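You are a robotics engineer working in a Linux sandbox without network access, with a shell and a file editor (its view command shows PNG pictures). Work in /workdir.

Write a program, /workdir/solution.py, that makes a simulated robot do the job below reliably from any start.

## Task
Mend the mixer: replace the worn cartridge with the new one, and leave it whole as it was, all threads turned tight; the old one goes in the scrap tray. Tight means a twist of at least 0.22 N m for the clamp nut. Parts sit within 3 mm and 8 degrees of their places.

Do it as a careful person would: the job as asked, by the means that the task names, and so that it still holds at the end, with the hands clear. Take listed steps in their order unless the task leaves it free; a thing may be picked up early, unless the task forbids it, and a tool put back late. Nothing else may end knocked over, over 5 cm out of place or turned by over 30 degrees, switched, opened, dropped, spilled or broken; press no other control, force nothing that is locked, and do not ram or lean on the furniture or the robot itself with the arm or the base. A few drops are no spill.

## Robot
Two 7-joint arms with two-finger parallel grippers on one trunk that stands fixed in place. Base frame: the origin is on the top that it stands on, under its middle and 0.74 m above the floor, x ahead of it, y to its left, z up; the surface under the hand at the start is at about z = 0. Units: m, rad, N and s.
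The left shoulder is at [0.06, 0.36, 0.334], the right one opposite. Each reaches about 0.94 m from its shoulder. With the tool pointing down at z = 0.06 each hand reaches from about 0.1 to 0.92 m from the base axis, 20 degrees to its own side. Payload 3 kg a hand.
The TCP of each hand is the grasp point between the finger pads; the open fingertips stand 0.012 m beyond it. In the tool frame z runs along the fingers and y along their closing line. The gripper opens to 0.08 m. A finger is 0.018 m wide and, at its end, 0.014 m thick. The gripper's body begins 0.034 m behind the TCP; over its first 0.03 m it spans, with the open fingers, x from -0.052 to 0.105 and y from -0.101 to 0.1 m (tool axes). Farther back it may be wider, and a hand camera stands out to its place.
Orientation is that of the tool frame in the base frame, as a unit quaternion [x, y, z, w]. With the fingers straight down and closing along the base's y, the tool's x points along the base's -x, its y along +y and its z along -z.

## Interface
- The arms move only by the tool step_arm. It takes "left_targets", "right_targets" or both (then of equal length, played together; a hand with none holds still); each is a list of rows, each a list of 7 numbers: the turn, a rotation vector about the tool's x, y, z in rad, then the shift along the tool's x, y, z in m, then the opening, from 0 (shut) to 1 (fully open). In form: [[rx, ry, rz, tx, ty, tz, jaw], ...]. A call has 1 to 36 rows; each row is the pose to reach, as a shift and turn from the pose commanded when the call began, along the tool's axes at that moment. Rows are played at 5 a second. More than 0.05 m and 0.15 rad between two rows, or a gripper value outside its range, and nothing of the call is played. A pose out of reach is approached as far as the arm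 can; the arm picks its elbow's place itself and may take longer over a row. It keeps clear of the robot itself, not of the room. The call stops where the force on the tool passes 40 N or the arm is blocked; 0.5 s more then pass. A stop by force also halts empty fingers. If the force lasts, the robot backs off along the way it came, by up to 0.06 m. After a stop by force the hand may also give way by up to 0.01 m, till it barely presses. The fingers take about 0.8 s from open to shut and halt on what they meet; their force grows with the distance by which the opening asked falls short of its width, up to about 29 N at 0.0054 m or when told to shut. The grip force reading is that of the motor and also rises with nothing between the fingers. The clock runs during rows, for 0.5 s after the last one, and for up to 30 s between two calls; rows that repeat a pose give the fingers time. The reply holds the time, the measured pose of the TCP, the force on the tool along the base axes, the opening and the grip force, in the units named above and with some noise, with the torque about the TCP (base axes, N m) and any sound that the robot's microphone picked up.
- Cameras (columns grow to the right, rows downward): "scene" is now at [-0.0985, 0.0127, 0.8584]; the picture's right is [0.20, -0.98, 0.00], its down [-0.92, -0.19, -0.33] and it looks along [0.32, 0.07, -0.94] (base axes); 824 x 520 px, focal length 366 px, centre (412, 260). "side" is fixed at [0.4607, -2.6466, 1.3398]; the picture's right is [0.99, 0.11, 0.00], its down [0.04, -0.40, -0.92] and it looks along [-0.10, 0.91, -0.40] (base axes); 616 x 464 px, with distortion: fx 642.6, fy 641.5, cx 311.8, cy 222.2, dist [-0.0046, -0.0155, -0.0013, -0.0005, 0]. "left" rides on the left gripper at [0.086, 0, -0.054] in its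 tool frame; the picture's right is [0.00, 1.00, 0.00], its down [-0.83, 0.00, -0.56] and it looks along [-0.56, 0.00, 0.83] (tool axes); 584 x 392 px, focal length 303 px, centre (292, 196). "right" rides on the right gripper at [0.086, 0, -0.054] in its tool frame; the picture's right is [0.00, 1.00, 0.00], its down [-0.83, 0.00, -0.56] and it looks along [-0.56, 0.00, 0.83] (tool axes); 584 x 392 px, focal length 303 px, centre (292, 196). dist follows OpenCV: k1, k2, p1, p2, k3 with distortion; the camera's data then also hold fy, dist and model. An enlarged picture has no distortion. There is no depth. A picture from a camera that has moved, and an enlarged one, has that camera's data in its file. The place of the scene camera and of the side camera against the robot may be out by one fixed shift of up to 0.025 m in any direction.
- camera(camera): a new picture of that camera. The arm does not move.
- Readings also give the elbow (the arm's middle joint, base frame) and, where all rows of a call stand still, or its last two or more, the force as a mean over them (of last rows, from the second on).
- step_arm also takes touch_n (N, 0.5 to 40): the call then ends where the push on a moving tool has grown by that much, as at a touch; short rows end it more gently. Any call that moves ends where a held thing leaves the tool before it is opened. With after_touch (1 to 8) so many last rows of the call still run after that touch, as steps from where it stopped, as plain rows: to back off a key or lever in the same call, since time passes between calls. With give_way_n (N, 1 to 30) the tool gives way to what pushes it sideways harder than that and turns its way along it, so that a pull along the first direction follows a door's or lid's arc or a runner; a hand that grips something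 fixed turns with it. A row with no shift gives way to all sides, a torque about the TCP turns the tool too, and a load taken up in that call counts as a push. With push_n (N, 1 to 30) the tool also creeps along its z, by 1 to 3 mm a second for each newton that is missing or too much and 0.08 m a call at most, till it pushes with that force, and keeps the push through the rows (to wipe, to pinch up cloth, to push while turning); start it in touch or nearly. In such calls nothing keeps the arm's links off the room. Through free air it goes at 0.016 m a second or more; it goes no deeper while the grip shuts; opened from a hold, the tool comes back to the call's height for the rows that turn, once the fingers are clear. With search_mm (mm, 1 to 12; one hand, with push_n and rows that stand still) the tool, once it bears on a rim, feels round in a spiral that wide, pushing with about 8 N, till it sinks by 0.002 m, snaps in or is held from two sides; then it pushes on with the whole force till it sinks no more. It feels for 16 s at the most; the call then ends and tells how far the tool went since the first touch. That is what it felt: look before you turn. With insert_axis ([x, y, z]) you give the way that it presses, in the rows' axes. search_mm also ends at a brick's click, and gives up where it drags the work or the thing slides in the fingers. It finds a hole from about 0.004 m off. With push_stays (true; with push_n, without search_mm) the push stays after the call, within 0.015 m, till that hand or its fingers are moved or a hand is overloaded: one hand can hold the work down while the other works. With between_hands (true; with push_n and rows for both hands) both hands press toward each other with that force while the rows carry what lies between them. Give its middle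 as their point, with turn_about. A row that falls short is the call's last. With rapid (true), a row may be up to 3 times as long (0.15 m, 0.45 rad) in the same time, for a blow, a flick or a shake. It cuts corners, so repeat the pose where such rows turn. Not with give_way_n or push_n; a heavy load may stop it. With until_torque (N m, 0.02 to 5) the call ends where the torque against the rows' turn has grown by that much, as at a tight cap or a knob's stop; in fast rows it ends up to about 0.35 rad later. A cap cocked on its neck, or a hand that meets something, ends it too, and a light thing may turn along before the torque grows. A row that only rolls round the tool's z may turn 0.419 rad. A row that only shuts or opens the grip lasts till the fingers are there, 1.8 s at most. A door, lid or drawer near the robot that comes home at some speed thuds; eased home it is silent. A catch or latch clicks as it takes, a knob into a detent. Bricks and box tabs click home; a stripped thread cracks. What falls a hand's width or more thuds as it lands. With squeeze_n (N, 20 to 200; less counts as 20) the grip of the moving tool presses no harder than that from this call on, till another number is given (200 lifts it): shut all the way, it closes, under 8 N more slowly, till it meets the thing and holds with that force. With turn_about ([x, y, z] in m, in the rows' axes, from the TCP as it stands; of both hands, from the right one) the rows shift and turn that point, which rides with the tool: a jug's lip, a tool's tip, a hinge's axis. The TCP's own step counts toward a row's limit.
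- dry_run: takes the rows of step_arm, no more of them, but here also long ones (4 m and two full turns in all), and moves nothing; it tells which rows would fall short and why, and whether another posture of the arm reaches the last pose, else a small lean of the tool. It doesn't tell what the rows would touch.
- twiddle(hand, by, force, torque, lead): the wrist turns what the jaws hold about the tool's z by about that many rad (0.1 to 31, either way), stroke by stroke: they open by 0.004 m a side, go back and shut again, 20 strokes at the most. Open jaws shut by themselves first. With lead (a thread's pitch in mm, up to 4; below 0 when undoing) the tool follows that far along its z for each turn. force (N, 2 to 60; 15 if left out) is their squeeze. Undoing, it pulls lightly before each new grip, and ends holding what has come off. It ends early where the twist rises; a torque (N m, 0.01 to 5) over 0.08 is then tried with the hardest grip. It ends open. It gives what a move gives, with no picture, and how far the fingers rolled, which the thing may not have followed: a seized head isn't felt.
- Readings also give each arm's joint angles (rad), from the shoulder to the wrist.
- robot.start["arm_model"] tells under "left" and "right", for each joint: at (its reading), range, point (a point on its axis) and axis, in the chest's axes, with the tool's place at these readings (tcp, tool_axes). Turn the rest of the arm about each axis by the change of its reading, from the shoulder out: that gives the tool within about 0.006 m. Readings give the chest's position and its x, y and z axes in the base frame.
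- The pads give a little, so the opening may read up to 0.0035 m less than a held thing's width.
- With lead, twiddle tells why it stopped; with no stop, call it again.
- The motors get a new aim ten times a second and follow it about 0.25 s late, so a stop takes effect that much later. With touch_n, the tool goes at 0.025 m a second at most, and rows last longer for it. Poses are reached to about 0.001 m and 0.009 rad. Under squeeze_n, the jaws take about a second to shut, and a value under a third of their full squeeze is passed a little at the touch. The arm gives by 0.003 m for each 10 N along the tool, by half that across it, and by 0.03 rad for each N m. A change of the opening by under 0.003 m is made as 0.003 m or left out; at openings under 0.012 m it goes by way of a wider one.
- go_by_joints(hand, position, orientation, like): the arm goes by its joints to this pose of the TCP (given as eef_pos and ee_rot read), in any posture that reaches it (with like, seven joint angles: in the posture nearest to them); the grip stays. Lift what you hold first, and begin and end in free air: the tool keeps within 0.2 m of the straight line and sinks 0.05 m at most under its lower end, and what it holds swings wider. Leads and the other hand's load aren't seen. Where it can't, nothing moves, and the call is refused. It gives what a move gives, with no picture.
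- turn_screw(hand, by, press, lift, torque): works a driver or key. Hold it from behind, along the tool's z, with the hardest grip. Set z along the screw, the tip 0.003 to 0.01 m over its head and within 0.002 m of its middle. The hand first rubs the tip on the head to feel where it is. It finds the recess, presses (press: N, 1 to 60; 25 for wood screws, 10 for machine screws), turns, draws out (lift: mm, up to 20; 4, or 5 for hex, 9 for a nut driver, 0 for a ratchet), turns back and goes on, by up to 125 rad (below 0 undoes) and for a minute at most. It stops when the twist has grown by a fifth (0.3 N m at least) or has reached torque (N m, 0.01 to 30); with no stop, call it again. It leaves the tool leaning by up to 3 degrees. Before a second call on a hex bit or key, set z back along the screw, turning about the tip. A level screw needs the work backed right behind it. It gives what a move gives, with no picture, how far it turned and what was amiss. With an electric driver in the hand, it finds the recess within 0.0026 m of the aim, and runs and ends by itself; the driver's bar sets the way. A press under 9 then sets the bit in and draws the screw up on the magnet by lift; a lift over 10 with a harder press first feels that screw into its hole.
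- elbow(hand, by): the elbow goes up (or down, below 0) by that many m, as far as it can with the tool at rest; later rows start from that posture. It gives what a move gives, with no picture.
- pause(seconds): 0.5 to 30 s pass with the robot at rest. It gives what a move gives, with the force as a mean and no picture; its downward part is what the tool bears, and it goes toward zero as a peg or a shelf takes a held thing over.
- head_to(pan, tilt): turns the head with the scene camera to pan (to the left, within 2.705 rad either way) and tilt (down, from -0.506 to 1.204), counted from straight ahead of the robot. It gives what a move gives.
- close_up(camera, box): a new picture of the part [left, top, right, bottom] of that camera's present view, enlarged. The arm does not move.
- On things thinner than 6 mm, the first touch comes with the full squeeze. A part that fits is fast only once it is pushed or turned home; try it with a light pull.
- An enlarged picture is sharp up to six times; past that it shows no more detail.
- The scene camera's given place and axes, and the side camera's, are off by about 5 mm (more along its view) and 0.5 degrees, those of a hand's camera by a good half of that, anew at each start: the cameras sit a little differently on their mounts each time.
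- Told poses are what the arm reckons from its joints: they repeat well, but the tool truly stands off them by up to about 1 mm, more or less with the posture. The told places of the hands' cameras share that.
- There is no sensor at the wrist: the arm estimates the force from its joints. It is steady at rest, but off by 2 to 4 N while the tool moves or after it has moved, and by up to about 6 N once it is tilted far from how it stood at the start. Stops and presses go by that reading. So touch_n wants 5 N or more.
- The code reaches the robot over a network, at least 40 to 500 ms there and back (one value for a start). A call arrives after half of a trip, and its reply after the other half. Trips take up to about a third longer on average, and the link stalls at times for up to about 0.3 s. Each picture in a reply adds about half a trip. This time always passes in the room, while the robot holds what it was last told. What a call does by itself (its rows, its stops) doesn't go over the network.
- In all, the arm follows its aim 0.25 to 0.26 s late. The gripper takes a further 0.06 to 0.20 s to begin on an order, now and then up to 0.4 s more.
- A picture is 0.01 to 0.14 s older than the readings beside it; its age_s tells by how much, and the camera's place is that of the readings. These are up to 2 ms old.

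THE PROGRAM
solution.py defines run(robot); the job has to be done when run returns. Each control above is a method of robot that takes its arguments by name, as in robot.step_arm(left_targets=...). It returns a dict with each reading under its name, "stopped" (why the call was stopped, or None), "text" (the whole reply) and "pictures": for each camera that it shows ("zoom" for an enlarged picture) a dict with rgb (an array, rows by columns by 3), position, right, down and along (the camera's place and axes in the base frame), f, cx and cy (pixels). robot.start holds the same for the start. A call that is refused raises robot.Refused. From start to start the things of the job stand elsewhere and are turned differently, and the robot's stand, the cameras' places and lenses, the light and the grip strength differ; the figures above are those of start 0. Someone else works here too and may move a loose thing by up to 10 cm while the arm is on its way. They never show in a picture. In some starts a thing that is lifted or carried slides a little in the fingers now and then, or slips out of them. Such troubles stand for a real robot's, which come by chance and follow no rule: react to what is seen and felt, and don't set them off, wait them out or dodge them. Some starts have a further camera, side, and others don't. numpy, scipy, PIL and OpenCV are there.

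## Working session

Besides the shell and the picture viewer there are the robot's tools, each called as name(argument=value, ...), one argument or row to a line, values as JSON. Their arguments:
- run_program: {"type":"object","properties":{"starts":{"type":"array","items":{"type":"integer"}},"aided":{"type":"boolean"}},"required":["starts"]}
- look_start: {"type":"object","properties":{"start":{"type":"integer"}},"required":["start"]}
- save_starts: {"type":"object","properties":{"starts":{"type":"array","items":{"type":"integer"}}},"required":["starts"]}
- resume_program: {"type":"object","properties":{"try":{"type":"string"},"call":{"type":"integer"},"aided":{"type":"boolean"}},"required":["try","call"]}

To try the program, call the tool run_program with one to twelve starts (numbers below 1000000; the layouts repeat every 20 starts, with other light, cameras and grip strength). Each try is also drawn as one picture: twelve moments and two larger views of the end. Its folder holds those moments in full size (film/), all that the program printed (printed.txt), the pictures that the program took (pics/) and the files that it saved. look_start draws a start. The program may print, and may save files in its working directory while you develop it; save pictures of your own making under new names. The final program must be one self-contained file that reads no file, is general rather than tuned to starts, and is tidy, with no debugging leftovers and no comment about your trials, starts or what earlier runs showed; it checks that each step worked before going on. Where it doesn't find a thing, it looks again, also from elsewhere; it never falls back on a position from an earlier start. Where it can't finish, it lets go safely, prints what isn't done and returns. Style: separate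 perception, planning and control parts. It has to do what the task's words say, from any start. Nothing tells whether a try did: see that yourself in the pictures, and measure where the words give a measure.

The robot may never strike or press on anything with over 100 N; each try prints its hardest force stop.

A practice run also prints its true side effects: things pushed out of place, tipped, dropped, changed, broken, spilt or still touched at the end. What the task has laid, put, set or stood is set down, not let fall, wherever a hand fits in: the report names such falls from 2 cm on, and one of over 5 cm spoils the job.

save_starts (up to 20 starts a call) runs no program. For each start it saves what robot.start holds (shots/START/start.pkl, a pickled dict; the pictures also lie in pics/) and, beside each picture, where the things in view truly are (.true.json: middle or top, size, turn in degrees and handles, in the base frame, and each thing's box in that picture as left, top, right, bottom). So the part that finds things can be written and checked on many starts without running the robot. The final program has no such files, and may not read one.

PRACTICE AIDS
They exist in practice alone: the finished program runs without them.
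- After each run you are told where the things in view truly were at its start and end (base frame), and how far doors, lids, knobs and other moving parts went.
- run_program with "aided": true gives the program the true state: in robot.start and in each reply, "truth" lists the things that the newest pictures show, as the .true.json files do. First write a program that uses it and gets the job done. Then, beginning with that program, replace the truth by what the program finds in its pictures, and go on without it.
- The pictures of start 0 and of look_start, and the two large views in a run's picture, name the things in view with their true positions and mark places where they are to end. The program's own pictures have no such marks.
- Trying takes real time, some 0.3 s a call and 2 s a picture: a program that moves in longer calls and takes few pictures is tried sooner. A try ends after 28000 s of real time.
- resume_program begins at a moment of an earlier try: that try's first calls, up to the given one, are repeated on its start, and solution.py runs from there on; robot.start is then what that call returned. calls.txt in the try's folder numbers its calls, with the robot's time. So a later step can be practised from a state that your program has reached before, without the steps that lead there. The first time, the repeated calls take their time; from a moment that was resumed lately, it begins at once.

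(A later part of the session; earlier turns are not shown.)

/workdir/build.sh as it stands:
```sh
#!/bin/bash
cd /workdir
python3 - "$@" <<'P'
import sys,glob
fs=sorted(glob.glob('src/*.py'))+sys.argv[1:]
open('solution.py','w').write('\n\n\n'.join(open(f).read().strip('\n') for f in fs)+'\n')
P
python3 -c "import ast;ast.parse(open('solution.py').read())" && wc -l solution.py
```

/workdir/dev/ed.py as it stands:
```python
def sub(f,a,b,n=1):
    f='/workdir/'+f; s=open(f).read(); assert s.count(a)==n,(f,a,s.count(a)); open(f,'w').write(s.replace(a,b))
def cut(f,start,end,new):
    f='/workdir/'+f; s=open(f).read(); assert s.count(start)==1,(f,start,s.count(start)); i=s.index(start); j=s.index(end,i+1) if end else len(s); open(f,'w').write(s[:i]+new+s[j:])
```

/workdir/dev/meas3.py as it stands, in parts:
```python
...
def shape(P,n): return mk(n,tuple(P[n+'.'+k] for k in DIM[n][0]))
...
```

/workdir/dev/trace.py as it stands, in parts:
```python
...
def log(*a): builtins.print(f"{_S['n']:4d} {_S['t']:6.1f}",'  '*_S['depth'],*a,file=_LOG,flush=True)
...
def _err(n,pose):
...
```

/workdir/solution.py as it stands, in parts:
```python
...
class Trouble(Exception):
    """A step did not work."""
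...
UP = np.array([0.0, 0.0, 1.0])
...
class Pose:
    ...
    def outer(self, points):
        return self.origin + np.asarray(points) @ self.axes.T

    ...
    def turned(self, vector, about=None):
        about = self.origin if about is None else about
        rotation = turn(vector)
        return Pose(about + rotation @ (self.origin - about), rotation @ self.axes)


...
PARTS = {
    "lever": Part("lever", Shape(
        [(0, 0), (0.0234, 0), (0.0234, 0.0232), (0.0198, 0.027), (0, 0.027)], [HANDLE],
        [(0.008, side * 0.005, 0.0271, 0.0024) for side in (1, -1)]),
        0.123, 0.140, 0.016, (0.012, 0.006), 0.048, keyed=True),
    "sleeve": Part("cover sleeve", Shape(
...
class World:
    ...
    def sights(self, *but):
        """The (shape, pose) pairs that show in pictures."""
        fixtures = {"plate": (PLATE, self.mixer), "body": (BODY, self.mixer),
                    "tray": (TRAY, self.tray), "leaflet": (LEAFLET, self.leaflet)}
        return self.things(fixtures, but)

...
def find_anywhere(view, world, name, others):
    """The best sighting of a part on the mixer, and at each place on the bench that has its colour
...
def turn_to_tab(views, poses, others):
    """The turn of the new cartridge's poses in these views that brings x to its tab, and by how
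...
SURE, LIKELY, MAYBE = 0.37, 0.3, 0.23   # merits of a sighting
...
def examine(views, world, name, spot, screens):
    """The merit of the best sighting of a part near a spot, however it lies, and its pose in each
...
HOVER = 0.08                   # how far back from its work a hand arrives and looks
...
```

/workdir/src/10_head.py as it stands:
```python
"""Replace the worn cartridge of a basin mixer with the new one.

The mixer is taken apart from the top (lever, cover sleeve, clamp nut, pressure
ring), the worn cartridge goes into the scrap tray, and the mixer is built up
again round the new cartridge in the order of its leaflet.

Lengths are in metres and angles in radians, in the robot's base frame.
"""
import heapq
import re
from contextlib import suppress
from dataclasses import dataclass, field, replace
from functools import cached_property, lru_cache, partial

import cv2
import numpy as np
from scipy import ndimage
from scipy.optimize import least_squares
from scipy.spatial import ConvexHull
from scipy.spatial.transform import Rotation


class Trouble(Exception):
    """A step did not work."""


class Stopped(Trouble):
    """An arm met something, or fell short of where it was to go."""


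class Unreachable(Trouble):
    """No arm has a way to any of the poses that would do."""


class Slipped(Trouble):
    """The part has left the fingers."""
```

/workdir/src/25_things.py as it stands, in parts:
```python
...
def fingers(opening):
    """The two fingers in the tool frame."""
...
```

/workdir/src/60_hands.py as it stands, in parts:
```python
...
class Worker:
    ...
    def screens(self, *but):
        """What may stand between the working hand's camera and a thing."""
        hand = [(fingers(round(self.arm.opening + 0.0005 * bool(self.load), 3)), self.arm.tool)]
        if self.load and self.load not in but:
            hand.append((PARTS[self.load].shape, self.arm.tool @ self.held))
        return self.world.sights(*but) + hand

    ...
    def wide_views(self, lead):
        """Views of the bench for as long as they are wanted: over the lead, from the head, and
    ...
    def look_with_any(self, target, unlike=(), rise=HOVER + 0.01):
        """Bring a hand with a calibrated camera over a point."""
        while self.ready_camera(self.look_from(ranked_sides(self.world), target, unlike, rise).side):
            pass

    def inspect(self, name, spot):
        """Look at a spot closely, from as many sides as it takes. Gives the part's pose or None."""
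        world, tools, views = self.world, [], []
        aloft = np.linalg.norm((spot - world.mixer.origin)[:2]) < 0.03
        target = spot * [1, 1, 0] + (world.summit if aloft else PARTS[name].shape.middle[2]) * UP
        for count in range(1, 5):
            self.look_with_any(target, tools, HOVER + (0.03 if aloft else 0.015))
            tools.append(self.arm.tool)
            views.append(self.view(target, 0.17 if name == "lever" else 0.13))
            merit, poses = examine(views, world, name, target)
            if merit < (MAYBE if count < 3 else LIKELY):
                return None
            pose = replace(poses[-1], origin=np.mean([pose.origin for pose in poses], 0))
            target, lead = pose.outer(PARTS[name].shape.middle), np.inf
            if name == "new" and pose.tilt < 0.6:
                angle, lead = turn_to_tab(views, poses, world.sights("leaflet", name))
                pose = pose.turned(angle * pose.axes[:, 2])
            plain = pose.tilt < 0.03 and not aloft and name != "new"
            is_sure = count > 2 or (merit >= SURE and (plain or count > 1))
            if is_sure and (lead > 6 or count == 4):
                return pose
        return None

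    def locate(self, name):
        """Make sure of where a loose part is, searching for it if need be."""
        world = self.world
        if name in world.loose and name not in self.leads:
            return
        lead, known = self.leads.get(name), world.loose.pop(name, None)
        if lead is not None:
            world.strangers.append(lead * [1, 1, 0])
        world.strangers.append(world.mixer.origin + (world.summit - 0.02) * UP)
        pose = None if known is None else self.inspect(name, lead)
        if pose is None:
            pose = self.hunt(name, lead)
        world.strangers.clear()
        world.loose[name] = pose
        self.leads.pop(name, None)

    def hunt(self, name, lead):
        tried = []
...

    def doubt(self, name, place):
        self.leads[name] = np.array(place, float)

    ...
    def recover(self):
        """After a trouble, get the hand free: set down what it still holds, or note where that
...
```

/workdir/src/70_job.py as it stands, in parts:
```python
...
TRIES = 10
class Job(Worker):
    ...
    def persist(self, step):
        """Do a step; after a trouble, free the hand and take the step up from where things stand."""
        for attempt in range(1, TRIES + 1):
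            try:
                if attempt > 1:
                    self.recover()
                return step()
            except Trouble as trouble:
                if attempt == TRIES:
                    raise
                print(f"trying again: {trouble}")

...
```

```bash
cd /workdir; cat src/40_reach.py; cat dev/trace.py; cat dev/p_drop.py; cat lg
```

```text
# =============================================================================
# Planning: reach, clearance and routes
# =============================================================================

REACH = (0.305, 0.76)          # of the wrist from its shoulder, seen from above
TWIST_RANGE = (-2.0, 1.85)     # of the last joint, as far as the elbow stays up
INWARD = 1.6                   # the bearing from a shoulder past which the wrist is behind the mast
HANDEDNESS = {"left": 1, "right": -1}
FULL_OPENING = 0.08
HOVER = 0.08                   # how far back from its work a hand arrives and looks
TRAVEL_HEIGHT = 0.078          # whatever travels stays above all that stands loose on the bench
TOUCHING, ROOMY = 0.0015, 0.02


@dataclass(frozen=True)
class Move:
    """A pose for a hand to work in, and how wide its fingers are as it comes and goes."""
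    side: str
    tool: Pose
    opening: float
    shift: np.ndarray = None   # the way that it is then to go, if any

    def is_like(self, other):
        return self.side == other.side and close_to(self.tool, other.tool, 0.03, 0.3)


def close_to(pose, other, distance, angle):
    return (np.linalg.norm(pose.origin - other.origin) < distance
            and np.linalg.norm(turn_between(pose.axes, other.axes)) < angle)


def tool_axes(yaw, pitch=0.0, roll=0.0):
    """At zero the tool points down and its camera looks along x. Pitch raises the camera."""
    return Rotation.from_euler("ZXY", [yaw, roll, np.pi + pitch]).as_matrix()


def yaw_of(tool):
    return bearing(tool.axes[:, 1]) - np.pi / 2


def backed(tool, distance):
    return tool.shifted(-distance * tool.axes[:, 2])


def stance_of(side, tool):
    """A tool pose as seen from the shoulder: distance, bearing, height, twist, pitch and roll."""
    way, (x_up, y_up, z_up) = tool.origin - SHOULDERS[side], tool.axes[2]
    twist = HANDEDNESS[side] * wrap(yaw_of(tool) - bearing(way))
    return np.array([np.hypot(*way[:2]), bearing(way), way[2], twist, np.arctan2(x_up, -z_up),
                     np.arcsin(np.clip(y_up, -1, 1))])


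def tool_at(side, stance):
    distance, azimuth, height, twist, pitch, roll = stance
    return Pose(SHOULDERS[side] + distance * unit(azimuth) + height * UP,
                tool_axes(azimuth + HANDEDNESS[side] * twist, pitch, roll))


def rest_move(side):
    return Move(side, tool_at(side, [0.38, 0.32 * HANDEDNESS[side], 0.38, 0, 0, 0]), FULL_OPENING)


def strain(side, tool):
    """How awkward a pose is for this arm; infinite where it is out of reach."""
    distance, azimuth, _, twist, _, _ = stance_of(side, backed(tool, HINGE_BACK))
    if not (REACH[0] <= distance <= REACH[1] and TWIST_RANGE[0] <= twist <= TWIST_RANGE[1]
            and -HANDEDNESS[side] * azimuth <= INWARD):
        return np.inf
    return (0.02 * twist ** 2 + 0.1 * ramp(abs(twist), 1.55, 2.0)
            + 0.2 * ramp(distance, REACH[0] + 0.04, REACH[0]) + 0.2 * ramp(distance, 0.66, REACH[1]))


@lru_cache(maxsize=64)
def cloud(shape):
    return np.vstack([shape.points, shape.skin[0]])


@lru_cache(maxsize=64)
def hand_cloud(opening):
    """Points all over the hand, in the tool frame."""
    return np.vstack([cloud(fingers(opening)), cloud(HAND), cloud(WRIST)])


@lru_cache(maxsize=1)
def hand_corners():
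    """The points of the hand that can be its lowest."""
    points = hand_cloud(FULL_OPENING)
    return points[ConvexHull(points).vertices]


@lru_cache(maxsize=64)
def corridor(opening):
    """Points that the hand passes on its way in from its hover pose."""
    return np.vstack([hand_cloud(opening), hand_cloud(opening)[::3] - HOVER * UP]
                     + [cloud(HAND)[::2] - back * UP for back in (0.025, 0.05)]
                     + [fingers(opening).points - back * UP for back in (0.012, 0.025, 0.04)])


def forearm_cloud(side, tool):
    """Points all over the forearm, as it stands with the elbow up."""
    pivot, along = backed(tool, HINGE_BACK).origin, tool.axes[:, 2]
    home = SHOULDERS[side] - pivot
    slope = np.interp(np.hypot(*home[:2]), REACH, (1.1, 0.45))
    to_elbow = np.cos(slope) * unit(bearing(home)) + np.sin(slope) * UP
    level = np.cross(to_elbow, UP)
    hinge = np.cross(along, to_elbow) + 1e-6 * level
    hinge *= np.sign(hinge @ level) / np.linalg.norm(hinge)
    forearm = Pose(pivot + HINGE_OFFSET * np.cross(hinge, along),
                   np.column_stack([to_elbow, hinge, np.cross(to_elbow, hinge)]))
    return forearm.outer(cloud(FOREARM))


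def gaps(obstacles, points, enough=ROOMY):
    """The least distance of the points from each obstacle, counted up to enough."""
    least = np.full(len(obstacles), enough)
    for index, (shape, pose) in enumerate(obstacles):
        local = pose.inner(points)
        near = ((local > shape.low - enough) & (local < shape.high + enough)).all(1)
        if near.any():
            least[index] = min(enough, shape.distance(local[near]).min())
    return least


def crowding(obstacles, points):
    """A cost for coming near things; infinite where the points touch one, or the bench."""
    if points[:, 2].min() < TOUCHING:
        return np.inf
    room = gaps(obstacles, points)
    return np.inf if (room < TOUCHING).any() else 0.4 * np.sum((1 - room / ROOMY) ** 3)


def but_trunk(obstacles):
    return [thing for thing in obstacles if thing[0] not in (MAST, ARM_COLUMN)]


def crowding_of(obstacles, move, hand=corridor):
    """The cost of a move for what the hand and the forearm come near."""
    return (crowding(obstacles, move.tool.outer(hand(move.opening)))
            + crowding(but_trunk(obstacles), forearm_cloud(move.side, move.tool)))


def cheapest_first(offers, surcharge):
    """The options of (cost, option) pairs, in the order of cost plus surcharge. The surcharge is
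    only worked out as far as needed; an infinite one rules an option out."""
    waiting = []
    for index, (cost, option) in enumerate(sorted(offers, key=lambda offer: offer[0])):
        while waiting and waiting[0][0] <= cost + 0.03:
            yield heapq.heappop(waiting)[2]
        total = cost + surcharge(option) if cost < np.inf else cost
        if total < np.inf:
            heapq.heappush(waiting, (total, index, option))
    yield from (option for _, _, option in sorted(waiting))


def stances_along(corners, stride=0.03, swing=0.12):
    """Stances in short steps through these corners, without the first."""
    steps = []
    for start, end in zip(corners, corners[1:]):
        out, round_, up, twist, pitch, roll = np.abs(end - start)
        count = max(np.linalg.norm([out, round_ * max(start[0], end[0]), up]) / stride,
                    np.linalg.norm([round_ + twist, pitch, roll]) / swing)
        steps += list(np.linspace(start, end, int(np.ceil(count)) + 1)[1:])
    return steps


def plan_routes(obstacles, side, start, goal, points):
    """Ways from a stance to a tool pose: up, across as low as the things on the way allow, and
    down. points: the hand and its load, in the tool frame. The robot minds its own trunk."""
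    obstacles, end = but_trunk(obstacles), stance_of(side, goal)
    lower, higher = sorted([start[2], end[2]])

    def clouds(stances):
        tools = [tool_at(side, stance) for stance in stances]
        return np.vstack([tool.outer(points) for tool in tools]
                         + [forearm_cloud(side, tool) for tool in tools])

    def raise_clear(track):
        """Lift a level track until the way is free. Gives how far that is over both its ends."""
        swept = clouds([track[0], *stances_along(track, 0.02, 0.15)])
        for rise in np.arange(max(0.0, TRAVEL_HEIGHT - swept[:, 2].min()), 0.3, 0.012):
            if (gaps(obstacles, swept + rise * UP) >= wanted).all():
                track[:, 2] += rise
                upright = stances_along([start, track[0]]) + stances_along([track[-1], end])
                free = (gaps(obstacles, clouds([end, *upright])) >= np.minimum(wanted, 0.004)).all()
                return max(0.0, track[0, 2] - higher) if free and track[0, 2] < 0.45 else np.inf
        return np.inf

    wanted = np.minimum(*(gaps(obstacles, clouds([stance])) for stance in (start, end))) - 0.002
    turn_first, turn_last = np.r_[start[:3], end[3:]], np.r_[end[:3], start[3:]]
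    farther, nearer = ((start + end) / 2 + [out, 0, 0, 0, 0, 0] for out in (0.07, -0.08))
    nearer[0] = max(nearer[0], REACH[0] + 0.01)
    offers = []
    for cost, height in [(0.0, higher)] + [(0.2, lower)] * int(higher > lower + 0.05):
        for rank, between in enumerate(([], [turn_first], [turn_last], [nearer], [farther])):
            track = np.array([start, *between, end])
            track[:, 2] = height
            offers.append((cost + 0.03 * rank, track))
    for track in cheapest_first(offers, raise_clear):
        yield [tool_at(side, stance) for stance in stances_along([start, *track, end])]
# ---- dev tracing
import builtins, time as _time, traceback as _tb, functools as _ft
np.set_printoptions(suppress=True,precision=1,linewidth=200)
_LOG=open('log.txt','w'); _S=dict(truth={},t=0,n=0,job=None,depth=0,cpu=_time.process_time())
_NAMES={'mixer lever':'lever','cover sleeve':'sleeve','clamp nut':'nut','pressure ring':'ring','worn cartridge':'old','new cartridge':'new','scrap tray':'tray'}
def log(*a): builtins.print(f"{_S['n']:4d} {_S['t']:6.1f}",'  '*_S['depth'],*a,file=_LOG,flush=True)
class _Robot:
    def __init__(s,r): s._r=r; s.start=r.start; s.Refused=r.Refused; s._take(r.start)
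    def _take(s,rep):
        _S['t']=rep.get('time_s',_S['t'])
        for t in rep.get('truth') or []:
            if t['name'] in _NAMES: _S['truth'][_NAMES[t['name']]]=dict(t,at=_S['n'])
    def __getattr__(s,k):
        def f(**a):
            _S['n']+=1
            try: rep=getattr(s._r,k)(**a)
            except s.Refused as e: log('REFUSED',k,str(e)[:200]); raise
            s._take(rep); txt=rep['text']; j=_S['job']
            notes=[l[l.find('(row'):][:110] if k=='dry_run' else l[:150] for l in txt.split('\n') if l.startswith(('heard','fingers rolled')) or 'out of reach' in l or 'fall short' in l or (a.get('search_mm') and 'search' in l)]
            st=rep.get('stopped') or ''
            if (notes or st or k in('twiddle','elbow','go_by_joints') or 'push_n' in a) and j:
                sd=j.arm.side
                log('.',k,{x:y for x,y in a.items() if x in('push_n','search_mm','touch_n')} or '','TOUCH' if 'as much as' in st else st[:110],*notes,*((np.array(rep[sd+'_eef_pos'])*1000,rep[sd+'_contact_force'],'q',*np.round(rep[sd+'_joint angles'][:3],2)) if k!='dry_run' else ()))
            return rep
        return f
def _err(n,pose):
    t=_S['truth'].get(n)
    if pose is None: return 'None'
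    s=f"at{pose.origin*1000} tilt {np.degrees(pose.tilt):.0f}"
    if t is None or 'centre' not in t: return s
    P=pose.outer(PARTS[n].shape.points); c=(P.min(0)+P.max(0))/2
    if t['tilt']<8:
        h=np.radians(t['yaw']-90); o=np.array([*t['centre'][:2],t['foot_top_z'][0]])-unit(h)*{'lever':.0298,'new':.0015,'old':.0015}.get(n,0)
        s+=f" ERR{(pose.origin-o)*1000}"+(f" dh {np.degrees(wrap(pose.heading-h)):.1f}" if n in('lever','new') else '')
    else: s+=f" ERR~{(pose.outer(PARTS[n].shape.middle)-t['centre'])*1000}"
    return s+f" (true tilt {t['tilt']}{'' if t['at']>=_S['n']-1 else ' stale'})"
def _wrap(owner,name,after=None,quiet=False):
    f=owner[name] if isinstance(owner,dict) else getattr(owner,name)
    @_ft.wraps(f)
    def g(*a,**k):
        if not quiet: log('>',name,*[x if isinstance(x,(str,list)) else x*1000 for x in a if isinstance(x,(str,np.ndarray))]); _S['depth']+=1
        try: r=f(*a,**k)
        except Trouble as e:
            if not getattr(e,'_l',0): log('!!',name,e); e._l=1
            raise
        finally: _S['depth']-=not quiet
        if after: log('=',name,after(r,*a,**k))
        return r
    owner.__setitem__(name,g) if isinstance(owner,dict) else setattr(owner,name,g)
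for _n in 'set_aside scrap fit finish pick_up put_on_bench put_in_tray recover hunt insert survey unwind unscrew screw_down draw_out make_room'.split(): _wrap(Job,_n)
_wrap(Job,'calibrate',lambda r,j,s:f"{j.cameras[s].mount.origin*1000} {Rotation.from_matrix(j.cameras[s].mount.axes).as_rotvec()*1000} mixer {j.world.mixer.origin*1000} {np.degrees(j.world.mixer.heading):.1f} "+_err('sleeve',j.world.seat('sleeve')),True)
_wrap(Job,'inspect',lambda r,j,n,s:_err(n,r))
_wrap(Job,'go',lambda r,j,*a,**k:f"{r.side} {r.tool.origin*1000} twist,pitch,roll {np.degrees(stance_of(r.side,r.tool)[3:]).round()} q {' '.join('%.2f'%x for x in j.arm.joints[:3])}",True)
_wrap(Job,'check_hold',lambda r,j:f"{j.load} {j.held.origin*1000} lean {np.degrees(lean_of(j.held)):.1f} o {j.arm.opening} "+_err(j.load,j.arm.tool@j.held),True)
_G=globals(); _best=best_of
def best_of(s,least):
    _S['merit']=f"m{s[0].merit:.2f}({s[0].edges:.2f},{s[0].colour:.2f},{s[0].shown:.2f})" if s else 'none'; return _best(s,least)
_wrap(_G,'find_again',lambda r,v,n,*a,**k:f"{n} {_S['merit']} "+_err(n,r),True)
_wrap(_G,'find_in_hand',lambda r,*a:_S['merit']+(' NOT SEEN' if r is None else ''),True)
_wrap(_G,'find_tray',lambda r,*a:f"{_S['merit']} {None if r is None else r.origin*1000} true {_S['truth'].get('tray',{}).get('top')}",True)
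_wrap(_G,'examine',lambda r,v,w,n,*a:f"{n} {len(v)} m{r[0]:.2f} "+_err(n,r[1][-1]),True)
_wrap(_G,'turn_to_tab',lambda r,v,p,*a:f"lead {r[1]:.1f} "+_err('new',p[-1].turned(r[0]*p[-1].axes[:,2])),True)
_wrap(_G,'measure_on_mixer',lambda r,v,n,*a:f"{n} m{r.merit:.2f} "+_err(n,r.pose),True)
_wrap(_G,'find_anywhere',lambda r,v,w,n,*a:f"{n} "+' | '.join(f"m{s.merit:.2f} {(s.pose.origin*1000).round()} t{np.degrees(s.pose.tilt):.0f}" for s in r[:3])+f" TRUE {_S['truth'].get(n,{}).get('centre')} {_S['truth'].get(n,{}).get('tilt')}",True)
_wrap(_G,'is_bare',lambda r,*a:str(r),True)
import pickle as _pk
_REC=[]
def _plain(x):
    if isinstance(x,View): return ('View',x.told.origin,x.centre,x.focal,_plain(x.camera),_plain(x.told))
    if isinstance(x,Pose): return ('Pose',x.origin,x.axes)
    if isinstance(x,World): return ('World',{k:_plain(v) for k,v in vars(x).items() if k not in('bench','bare')})
    if isinstance(x,Shape): return ('Shape',next((k for k,v in _G.items() if v is x),None) or next((k for k,v in PARTS.items() if v.shape is x),None) or 2*float(x.blocks[0].pose.origin[1]-x.blocks[0].half[1]))
    if isinstance(x,dict): return {k:_plain(v) for k,v in x.items()}
    if isinstance(x,(list,tuple)): return [_plain(v) for v in x]
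    return x
def _record(name):
    f=_G[name]
    def g(*a):
        _REC.append(dict(fn=name,n=_S['n'],args=_plain(a),truth=dict(_S['truth']))); return f(*a)
    _G[name]=g
for _n in 'find_in_hand find_again examine measure_on_mixer find_anywhere fit_mount plan_grasps plan_drags'.split(): _record(_n)
_init=Job.__init__
def _init2(s,r): _init(s,r); _S['job']=s
Job.__init__=_init2
_run=run
def run(robot):
    try: _run(_Robot(robot))
    except Exception: log(_tb.format_exc()); builtins.print(_tb.format_exc()[-900:])
    _pk.dump(_REC,open('rec.pkl','wb')); builtins.print('cpu',round(_time.process_time()-_S['cpu']),'calls',_S['n'])
_rng=np.random.default_rng(); _drops={}; _atravel=Arm.travel; _jtravel=Job.travel
DROPS=dict(lever=2,sleeve=2,nut=1,ring=1,old=1,new=2)
def _travel(self,move,back=0.0):
    name=self.load
    if name and not _S.get('rescuing') and _drops.get(name,0)<DROPS[name] and _rng.random()<.6:
        def cutshort(arm,poses,opening=None):
            Arm.travel=_atravel
            k=int(_rng.integers(1,max(2,min(len(poses),20)))); rows=arm.rows((poses+poses[-1:]*3)[:k+2])
            for row in rows[arm.side+'_targets'][k-1:]: row[6]=1.0
            arm.call('step_arm',**rows); arm.set_opening(0.0); _drops[name]=_drops.get(name,0)+1
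            log('DROPPED',name,arm.tool.origin*1000); raise Slipped('(dropped for practice)')
        Arm.travel=cutshort
    try: return _jtravel(self,move,back)
    finally: Arm.travel=_atravel
Job.travel=_travel
TRIES=12
#!/bin/bash
# lg RUNGLOB [pattern] : filtered log
for d in /workdir/runs/$1; do echo "## $(basename $d)"; if [ -n "$2" ]; then grep -E "$2" $d/log.txt; else cat $d/log.txt; fi | sed 's/  */ /g' | cut -c1-${W:-190} | awk '{k=($4=="dry_run"); if(k&&p){c++}else{if(c)print "   (+"c" dry)"; c=0; print}; p=k}'; done
```

```bash
cd /workdir; cat src/35_search.py
```

```text
def colour_support(view, shape, pose, others=(), offsets=np.zeros((1, 3))):
    """For each offset of the shape, how well the picture has its colours (0 to 1)."""
    patches = view.skin(shape, pose, others)
    shares = [sample(view.colours[colour], view.project(thinned(points, 40) + offsets[:, None]))
              .mean(1) for colour, points in patches.items()]
    weights = [np.sqrt(len(points)) for points in patches.values()]
    return np.average(shares, 0, weights) if shares else np.full(len(offsets), 0.5)


def thinned(rows, most):
    return rows[::max(1, len(rows) // most)]


@dataclass
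class Sighting:
    pose: Pose
    edges: float    # how well the picture bears out its edges, 0 to 1
    colour: float   # and its colours
    shown: float    # the share of its outline that is in the picture and not hidden

    @property
    def merit(self):
        return self.edges * min(1.0, 0.15 + 1.1 * self.colour) * min(1.0, 0.2 + 1.3 * self.shown)


def rate(view, shape, pose, others=()):
    outline = pose.outer(shape.outline(pose.inner(view.camera.origin))[0])
    shown = view.frames(view.project(outline)) & ~view.hidden(outline, others)
    return Sighting(pose, edge_support(view, shape, pose, others)[0],
                    float(colour_support(view, shape, pose, others)[0]),
                    shown.sum() / max(len(shown), 1))


def sweep(view, shape, pose, plane, reach, step, others=()):
    """Slide the shape over a plane (two axes, as columns). Gives the best score and pose."""
    points, _, normals = view.outline(shape, pose, others)
    if len(points) < 12:
        return -1.0, pose
    steps = np.arange(-round(reach / step), round(reach / step) + 1) * step
    offsets = lattice(steps, steps) @ plane.T
    pixels = view.project(pose.outer(thinned(points, 130)) + offsets[:, None])
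    edges = sample(view.soft_edges(0.6 * step * view.scale(pose.origin)), pixels)
    scores = (edges * doubled(thinned(normals, 130))).sum(2).mean(1)
    scores += 0.5 * colour_support(view, shape, pose, others, offsets)
    return scores.max(), pose.shifted(offsets[scores.argmax()])


def settle(view, shape, pose, doubt, frame=np.eye(3), others=(), slack=0.001):
    """Move the shape onto its edges. doubt: of its shift along the frame's axes and its turn
    about them."""
    middle = pose.outer(shape.middle)

    def moved(numbers):
        return pose.turned(frame @ numbers[3:], middle).shifted(frame @ numbers[:3])

    spans = np.geomspace(max(2.5, slack * view.scale(middle)), 1.5, 4)
    return moved(fit_edges([(view, shape, moved)], doubt, spans, others))


def slide(view, shape, pose, way, reach, doubt, frame=np.eye(3), others=()):
    """The sighting of a shape that can hardly have moved but along one line."""
    _, pose = sweep(view, shape, pose, np.column_stack([way, 0 * way]), reach, 0.001, others)
    return rate(view, shape, settle(view, shape, pose, doubt, frame, others), others)


def reconcile(views, shape, pose, doubt, others):
    """The shape's pose as each of several views has it. They agree on its turn, but on its place
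    only as well as the arm knows where it held the camera."""
    middle = pose.outer(shape.middle)

    def moved(index, numbers):
        shift = numbers[:3] + numbers[6:].reshape(-1, 3)[index]
        return pose.turned(numbers[3:6], middle).shifted(shift)

    spans = np.geomspace(max(2.5, 0.003 * views[-1].scale(middle)), 1.5, 6)
    numbers = fit_edges([(view, shape, partial(moved, index)) for index, view in enumerate(views)],
                        [*doubt, *[0.0007, 0.0007, 0.0003] * len(views)], spans, others)
    return [moved(index, numbers) for index in range(len(views))]


def search(view, shape, guesses, reach, doubt, frame=np.eye(3), others=(), step=0.003, swing=0.0):
    """The best sightings of a shape near the guessed poses, best first. It is slid along the
    frame's first two axes by up to reach, and swung a little about the third."""
    plane = frame[:, :2]
    rough = sorted((sweep(view, shape, guess, plane, reach, step, others) for guess in guesses),
                   key=lambda found: -found[0])
    sightings = []
    for _, pose in rough[:6]:
        swung = [pose.turned(angle * frame[:, 2], pose.outer(shape.middle))
                 for angle in np.unique(swing * np.linspace(-1, 1, 5))]
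        _, pose = max((sweep(view, shape, start, plane, 1.4 * step, step / 3, others)
                       for start in swung), key=lambda found: found[0])
        pose = settle(view, shape, pose, doubt, frame, others, step / 3)
        sightings.append(rate(view, shape, pose, others))
    return sorted(sightings, key=lambda sighting: -sighting.merit)


MAP_CELL = 0.004
MAP_X, MAP_Y = np.arange(-0.2, 0.9, MAP_CELL), np.arange(-0.8, 0.8, MAP_CELL)


def top_map(view, image, height=0.0):
    """An image of the view as it lies on a level plane, by x and y."""
    pixels = view.project(lattice(MAP_X, MAP_Y, [height]))
    return sample(np.float32(image), pixels).reshape(len(MAP_X), len(MAP_Y))


def cover(view, things, margin=2):
    """The pixels that these (shape, pose) pairs take up."""
    mask = np.zeros(view.rgb.shape[:2], np.uint8)
    for shape, pose in things:
        clouds = [np.vstack([points for points, _ in block.edges(0.02)]) for block in shape.blocks]
        clouds += [np.vstack([radius * unit(spread(0.0, 2 * np.pi, 0.4)) + height * UP
                              for radius, height in side]) for side in shape.sides]
        for cloud in clouds:
            placed = pose.outer(cloud)
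            pixels = view.project(placed[view.camera.inner(placed)[:, 2] > 0.02])
            if len(pixels) > 2:
                cv2.fillConvexPoly(mask, cv2.convexHull(np.rint(pixels).astype(np.int32)), 1)
    return cv2.dilate(mask, np.ones((2 * margin + 1,) * 2, np.uint8)).astype(bool)


def blobs(view, image, height, radius, count, region=1.0):
    """Places at this height where the image has a patch of about this radius, best first."""
    patches = top_map(view, image, height) * np.float32(region)
    size = radius / MAP_CELL
    score = (cv2.GaussianBlur(patches, (0, 0), 0.6 * size)
             - 0.9 * cv2.GaussianBlur(patches, (0, 0), 1.8 * size))
    rows, columns = np.nonzero((score == ndimage.maximum_filter(score, int(2 * size)))
                               & (score > 0.04))
    order = np.argsort(-score[rows, columns])[:count]
    return [np.array([MAP_X[rows[i]], MAP_Y[columns[i]], 0.0]) for i in order]
```

```bash
cd /workdir; cat src/25_things.py; cat dev/ed.py
```

```text
@dataclass(frozen=True)
class Part:
    """A part of the mixer. Heights count from its foot; its x points along its handle or tab."""
    title: str
    shape: Shape
    seat: float          # height of its foot in the whole mixer
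    entry: float         # height of its foot where it meets what it is fitted over
    grip: float          # where the TCP holds it along its axis
    waists: tuple        # and where from other directions
    width: float         # how wide it is there
    topple: float = 0.7  # the tilt from which it surely drops back on its foot
    keyed: bool = False  # its x must point along the spout

    @property
    def radius(self):
        return self.shape.profile[:, 0].max()

    @property
    def height(self):
        return self.shape.high[2]

    def lowest(self, pose):
        return pose.outer(self.shape.points)[:, 2].min()


def cartridge(side, shoulder, stem):
    return Shape([(0, 0), (0.016, 0), (0.0175, 0.0016), (0.0175, 0.0319), (0.012, 0.0319),
                  (0.012, 0.0523), (0.0108, 0.054), (0, 0.054)], [STEM, TAB],
                 tints=((0.031, side), (0.032, shoulder), (0.0545, "grey"), (1.0, stem)), spacing=0.0015)


STEM = Block((-0.0045, -0.0045, 0.054), (0.0045, 0.0045, 0.0705))
TAB = Block((0.0165, -0.0026, 0.0265), (0.0207, 0.0026, 0.0315))
HANDLE = Block((0.018, -0.0093, 0.0205), (0.0825, 0.0093, 0.0262), lean=-0.133)
PARTS = {
    "lever": Part("lever", Shape(
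        [(0, 0), (0.0234, 0), (0.0234, 0.0232), (0.0198, 0.027), (0, 0.027)], [HANDLE],
        [(0.008, side * 0.005, 0.0271, 0.0024) for side in (1, -1)]),
        0.123, 0.140, 0.016, (0.012, 0.006), 0.048, keyed=True),
    "sleeve": Part("cover sleeve", Shape(
        [(0.0254, 0), (0.027, 0), (0.027, 0.03), (0.025, 0.032), (0.014, 0.032), (0.014, 0.029),
         (0.0254, 0.029)]), 0.088, 0.116, 0.018, (0.016, 0.008), 0.054),
    "nut": Part("clamp nut", Shape(
        [(0.0213, 0), (0.0238, 0), (0.0238, 0.0218), (0.013, 0.022), (0.013, 0.019),
         (0.0213, 0.019)], tints=((1.0, "brass"),)), 0.092, 0.111, 0.0145, (0.011, 0.005), 0.048),
    "ring": Part("pressure ring", Shape(
        [(0.0129, 0), (0.0185, 0), (0.0185, 0.01), (0.0129, 0.01)], tints=((1.0, "black"),),
        spacing=0.0015), 0.100, 0.123, 0.0145, (0.005, 0.008), 0.037),
    "old": Part("worn cartridge", cartridge("furred", "brass", "brass"),
                0.068, 0.100, 0.049, (0.046, 0.05), 0.024, topple=0.3),
    "new": Part("new cartridge", cartridge("blue", "blue", "grey"),
                0.068, 0.100, 0.049, (0.046, 0.05), 0.024, topple=0.3, keyed=True),
}

STEM_ALONE, TAB_ALONE = (Shape(blocks=[block], spacing=0.0008) for block in (STEM, TAB))
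STACK = ("ring", "nut", "sleeve", "lever")   # what sits over the cartridge, lowest first

PLATE_TOP, TRAY_FLOOR, TRAY_RIM = 0.010, 0.004, 0.028
SCREWS = [(x, y, 0.0112, 0.0045) for x in (-0.038, 0.05) for y in (-0.058, 0.058)]
PLATE_FACE = Block((-0.0502, -0.0702, 0.0085), (0.0625, 0.0702, 0.0085))
SPOUT = Block((0.02, -0.0154, 0.0546), (0.0972, 0.0154, 0.0652), lean=-0.149)
PLATE = Shape(blocks=[PLATE_FACE], marks=SCREWS, tints=((1.0, "pale"),), spacing=0.003)
BODY = Shape([(0, 0.01), (0.0267, 0.01), (0.0267, 0.088), (0.0208, 0.088), (0.0208, 0.1),
              (0.0178, 0.1), (0.0178, 0.068), (0, 0.068)], [SPOUT],
             tints=((0.0885, "chrome"), (1.0, "brass")))
WHOLE_MIXER = Shape(
    [(0, 0.01), (0.0267, 0.01), (0.027, 0.118), (0.0235, 0.12), (0.0235, 0.1468), (0.0198, 0.15),
     (0, 0.15)],
    [PLATE_FACE, SPOUT, Block((0.018, -0.0098, 0.144), (0.0825, 0.0098, 0.1492), lean=-0.133)],
    SCREWS, tints=((0.009, "pale"), (1.0, "chrome")), spacing=0.004)
TRAY = Shape(blocks=[Block((-0.055, -0.05, 0), (0.055, 0.05, TRAY_FLOOR))]
             + [Block((x, -0.05, 0), (x + 0.003, 0.05, TRAY_RIM)) for x in (-0.055, 0.052)]
             + [Block((-0.055, y, 0), (0.055, y + 0.003, TRAY_RIM)) for y in (-0.05, 0.047)],
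             tints=((1.0, "red"),), spacing=0.006)
LEAFLET = Shape(blocks=[Block((-0.08, -0.21, 0.133), (0.22, 0.21, 0.134), lean=-1.083)],
                tints=((1.0, "pale"),), spacing=0.012)

# What stands in the hands' way, where that is more than what the pictures show of it
PLATE_BULK = Shape(blocks=[Block((-0.051, -0.071, 0), (0.063, 0.071, PLATE_TOP))], spacing=0.05)
LEAFLET_BULK = Shape(blocks=[Block((-0.058, -0.22, 0.089), (0.247, 0.22, 0.15), lean=-1.083),
                             Block((0.14, -0.22, 0), (0.2, 0.22, 0.24)),
                             Block((0, -0.22, 0), (0.2, 0.22, 0.01))], spacing=0.05)
STRANGER = Shape([(0, 0), (0.035, 0), (0.035, 0.072), (0, 0.072)], spacing=0.02)
MAST = Shape([(0, 0), (0.05, 0), (0.05, 0.9), (0, 0.9)], spacing=0.02)
ARM_COLUMN = Shape([(0, 0), (0.095, 0), (0.095, 0.22), (0.13, 0.22), (0.13, 0.45), (0, 0.45)],
                   [Block((-0.16, -0.095, 0), (0, 0.095, 0.06))], spacing=0.02)
SHOULDERS = {"left": np.array([0.06, 0.36, 0.0]), "right": np.array([0.06, -0.36, 0.0])}
TRUNK = [(MAST, Pose.level([0, 0, 0]))] + [(ARM_COLUMN, Pose.level(at)) for at in SHOULDERS.values()]


# The hand, in the tool frame
HAND_CAMERA = np.array([0.086, 0.0, -0.054])
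HAND = Shape(blocks=[Block((-0.022, -0.104, -0.06), (0.022, 0.104, -0.034)),
                     Block((-0.032, -0.104, -0.12), (0.032, 0.104, -0.06)),
                     Block((0.02, -0.015, -0.075), (0.106, 0.015, -0.034)),
                     Block((-0.055, -0.03, -0.11), (-0.03, 0.03, -0.045))], spacing=0.013)
WRIST = Shape(blocks=[Block((-0.05, -0.06, -0.27), (0.05, 0.06, -0.12))], spacing=0.03)

# The forearm, from the wrist's hinge: x toward the elbow, y along the hinge
HINGE_BACK, HINGE_OFFSET = 0.207, 0.088
FOREARM = Shape(blocks=[Block((-0.065, -0.14, -0.065), (0.12, 0.14, 0.065)),
                        Block((0.12, -0.11, -0.075), (0.3, 0.11, 0.075))], spacing=0.018)


@lru_cache(maxsize=64)
def fingers(opening):
    """The two fingers in the tool frame."""
    gap, blocks = opening / 2, []
    for inner, outer, half, top, tip in ((0.0, 0.015, 0.0095, -0.012, 0.012),
                                         (0.005, 0.028, 0.011, -0.034, -0.012)):
        blocks += [Block((-half, gap + inner, top), (half, gap + outer, tip)),
                   Block((-half, -gap - outer, top), (half, -gap - inner, tip))]
    return Shape(blocks=blocks, spacing=0.006)


@dataclass
class World:
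    """What is known about the bench."""
    mixer: Pose = None                             # on its axis at bench level, x along the spout
    tray: Pose = None
    leaflet: Pose = None                           # middle of its foot edge, x pointing into it
    fitted: list = field(default_factory=list)     # parts on their seats, lowest first
    loose: dict = field(default_factory=dict)      # the poses of the other parts, where known
    strangers: list = field(default_factory=list)  # places found taken by something not yet named
    bench: np.ndarray = None                       # map of where parts can lie
    bare: np.ndarray = None                        # map of the distance from what is not bare bench

    @property
    def summit(self):
        """The height of the mixer as it stands."""
        return max([BODY.high[2]] + [PARTS[name].seat + PARTS[name].height for name in self.fitted])

    def seat(self, name):
        return self.mixer.shifted(PARTS[name].seat * UP)

    def things(self, fixtures, but):
        poses = {**{name: self.seat(name) for name in self.fitted}, **self.loose}
        things = {**{name: (PARTS[name].shape, pose) for name, pose in poses.items()}, **fixtures}
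        return [thing for name, thing in things.items() if name not in but and thing[1] is not None]

    def sights(self, *but):
        """The (shape, pose) pairs that show in pictures."""
        fixtures = {"plate": (PLATE, self.mixer), "body": (BODY, self.mixer),
                    "tray": (TRAY, self.tray), "leaflet": (LEAFLET, self.leaflet)}
        return self.things(fixtures, but)

    def obstacles(self, *but):
        """The (shape, pose) pairs that a hand has to keep clear of."""
        fixtures = {"plate": (PLATE_BULK, self.mixer), "body": (BODY, self.mixer),
                    "tray": (TRAY, self.tray), "leaflet": (LEAFLET_BULK, self.leaflet)}
        return (self.things(fixtures, but) + TRUNK
                + [(STRANGER, Pose.level(place)) for place in self.strangers])

    def floor(self, point):
        """The height of what lies under this point."""
        for shape, pose, height in ((PLATE_BULK, self.mixer, PLATE_TOP), (TRAY, self.tray, TRAY_FLOOR)):
            if pose is not None:
                local = pose.inner(point)[:2]
                if (local > shape.low[:2]).all() and (local < shape.high[:2]).all():
                    return height
        return 0.0
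def sub(f,a,b,n=1):
    f='/workdir/'+f; s=open(f).read(); assert s.count(a)==n,(f,a,s.count(a)); open(f,'w').write(s.replace(a,b))
def cut(f,start,end,new):
    f='/workdir/'+f; s=open(f).read(); assert s.count(start)==1,(f,start,s.count(start)); i=s.index(start); j=s.index(end,i+1) if end else len(s); open(f,'w').write(s[:i]+new+s[j:])
```

```bash
cd /workdir/dev; cat > /tmp/e.py <<'E'
from ed import *
cut('src/60_hands.py','    def inspect(self, name, spot):','    def doubt(self, name, place):','''    def inspect(self, name, spot):
        """Look at a spot closely, from as many sides as it takes. Gives the merit of the best
        sighting of the part there, and its pose."""
        world, tools, views = self.world, [], []
        aloft = np.linalg.norm((spot - world.mixer.origin)[:2]) < 0.03
        target = spot * [1, 1, 0] + (world.summit if aloft else PARTS[name].shape.middle[2]) * UP
        for count in range(1, 5):
            self.look_with_any(target, tools, HOVER + (0.03 if aloft else 0.015))
            tools.append(self.arm.tool)
            views.append(self.view(target, 0.17 if name == "lever" else 0.13))
            merit, poses = examine(views, world, name, target)
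            pose = replace(poses[-1], origin=np.mean([pose.origin for pose in poses], 0))
            if merit < (MAYBE if count < 3 else LIKELY):
                break
            target, margin = pose.outer(PARTS[name].shape.middle), np.inf
            if name == "new" and pose.tilt < 0.6:
                angle, margin = turn_to_tab(views, poses, world.sights("leaflet", name))
                pose = pose.turned(angle * pose.axes[:, 2])
            plain = pose.tilt < 0.03 and not aloft and name != "new"
            if merit >= SURE and (plain or count > 1) and margin > 6:
                break
        return merit, pose

    def suspects(self, name, lead):
        """Spots where a part seems to be, from ever more views of the bench."""
        spots = []
        for view in self.wide_views(lead):
            for sighting in find_anywhere(view, self.world, name, self.screens(name))[:3]:
                spot = sighting.pose.outer(PARTS[name].shape.middle)
                if sighting.merit >= MAYBE and all(np.linalg.norm(spot - old) > 0.015 for old in spots):
                    spots.append(spot)
                    yield spot

    def locate(self, name):
        """Make sure of where a loose part is, searching for it if need be. A weak sighting will
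        only do when a whole search brings no better one."""
        world = self.world
        if name in world.loose and name not in self.leads:
            return
        lead, known = self.leads.get(name), world.loose.pop(name, None)
        if lead is not None:
            world.strangers.append(lead * [1, 1, 0])
        world.strangers.append(world.mixer.origin + (world.summit - 0.02) * UP)
        merit, pose = (0.0, None) if known is None else self.inspect(name, lead)
        for spot in self.suspects(name, lead) if merit < SURE else ():
            with suppress(Trouble):
                merit, pose = max((merit, pose), self.inspect(name, spot), key=lambda found: found[0])
            if merit >= SURE:
                break
        if merit < LIKELY:
            raise Trouble(f"the {PARTS[name].title} is nowhere to be seen")
        world.strangers.clear()
        world.loose[name] = pose
        self.leads.pop(name, None)

''')
sub('dev/trace.py',"recover hunt insert","recover insert")
sub('dev/trace.py',"lambda r,j,n,s:_err(n,r))","lambda r,j,n,s:f'm{r[0]:.2f} '+_err(n,r[1]))")
E
PYTHONPATH=. python3 /tmp/e.py; cd ..; ./build.sh dev/trace.py; python3 -m pyflakes solution.py 2>&1 | head
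```

```text
2410 solution.py
python3.13: No module named pyflakes
```

```bash
cd /workdir/dev; cat > /tmp/e.py <<'E'
from ed import *
sub('src/10_head.py','''    """The part has left the fingers."""
''','''    """The part has left the fingers."""


# What a step is tried again after: its own troubles, and pictures that a fit can make nothing of
SETBACKS = (Trouble, ValueError, IndexError, cv2.error)
''')
sub('src/70_job.py','''            except Trouble as trouble:
                if attempt == TRIES:''','''            except SETBACKS as trouble:
                if attempt == TRIES:''')
sub('src/70_job.py','''        except Trouble as trouble:
            with suppress(Trouble):
                job.recover()''','''        except SETBACKS as trouble:
            with suppress(*SETBACKS):
                job.recover()''')
sub('dev/trace.py','''        except Trouble as e:
            if not getattr(e,'_l',0): log('!!',name,e); e._l=1''','''        except SETBACKS as e:
            if not getattr(e,'_l',0): log('!!',name,e if isinstance(e,Trouble) else _tb.format_exc()); e._l=1''')
E
PYTHONPATH=. python3 /tmp/e.py; cd ..; ./build.sh dev/trace.py
```

```text
2414 solution.py
```

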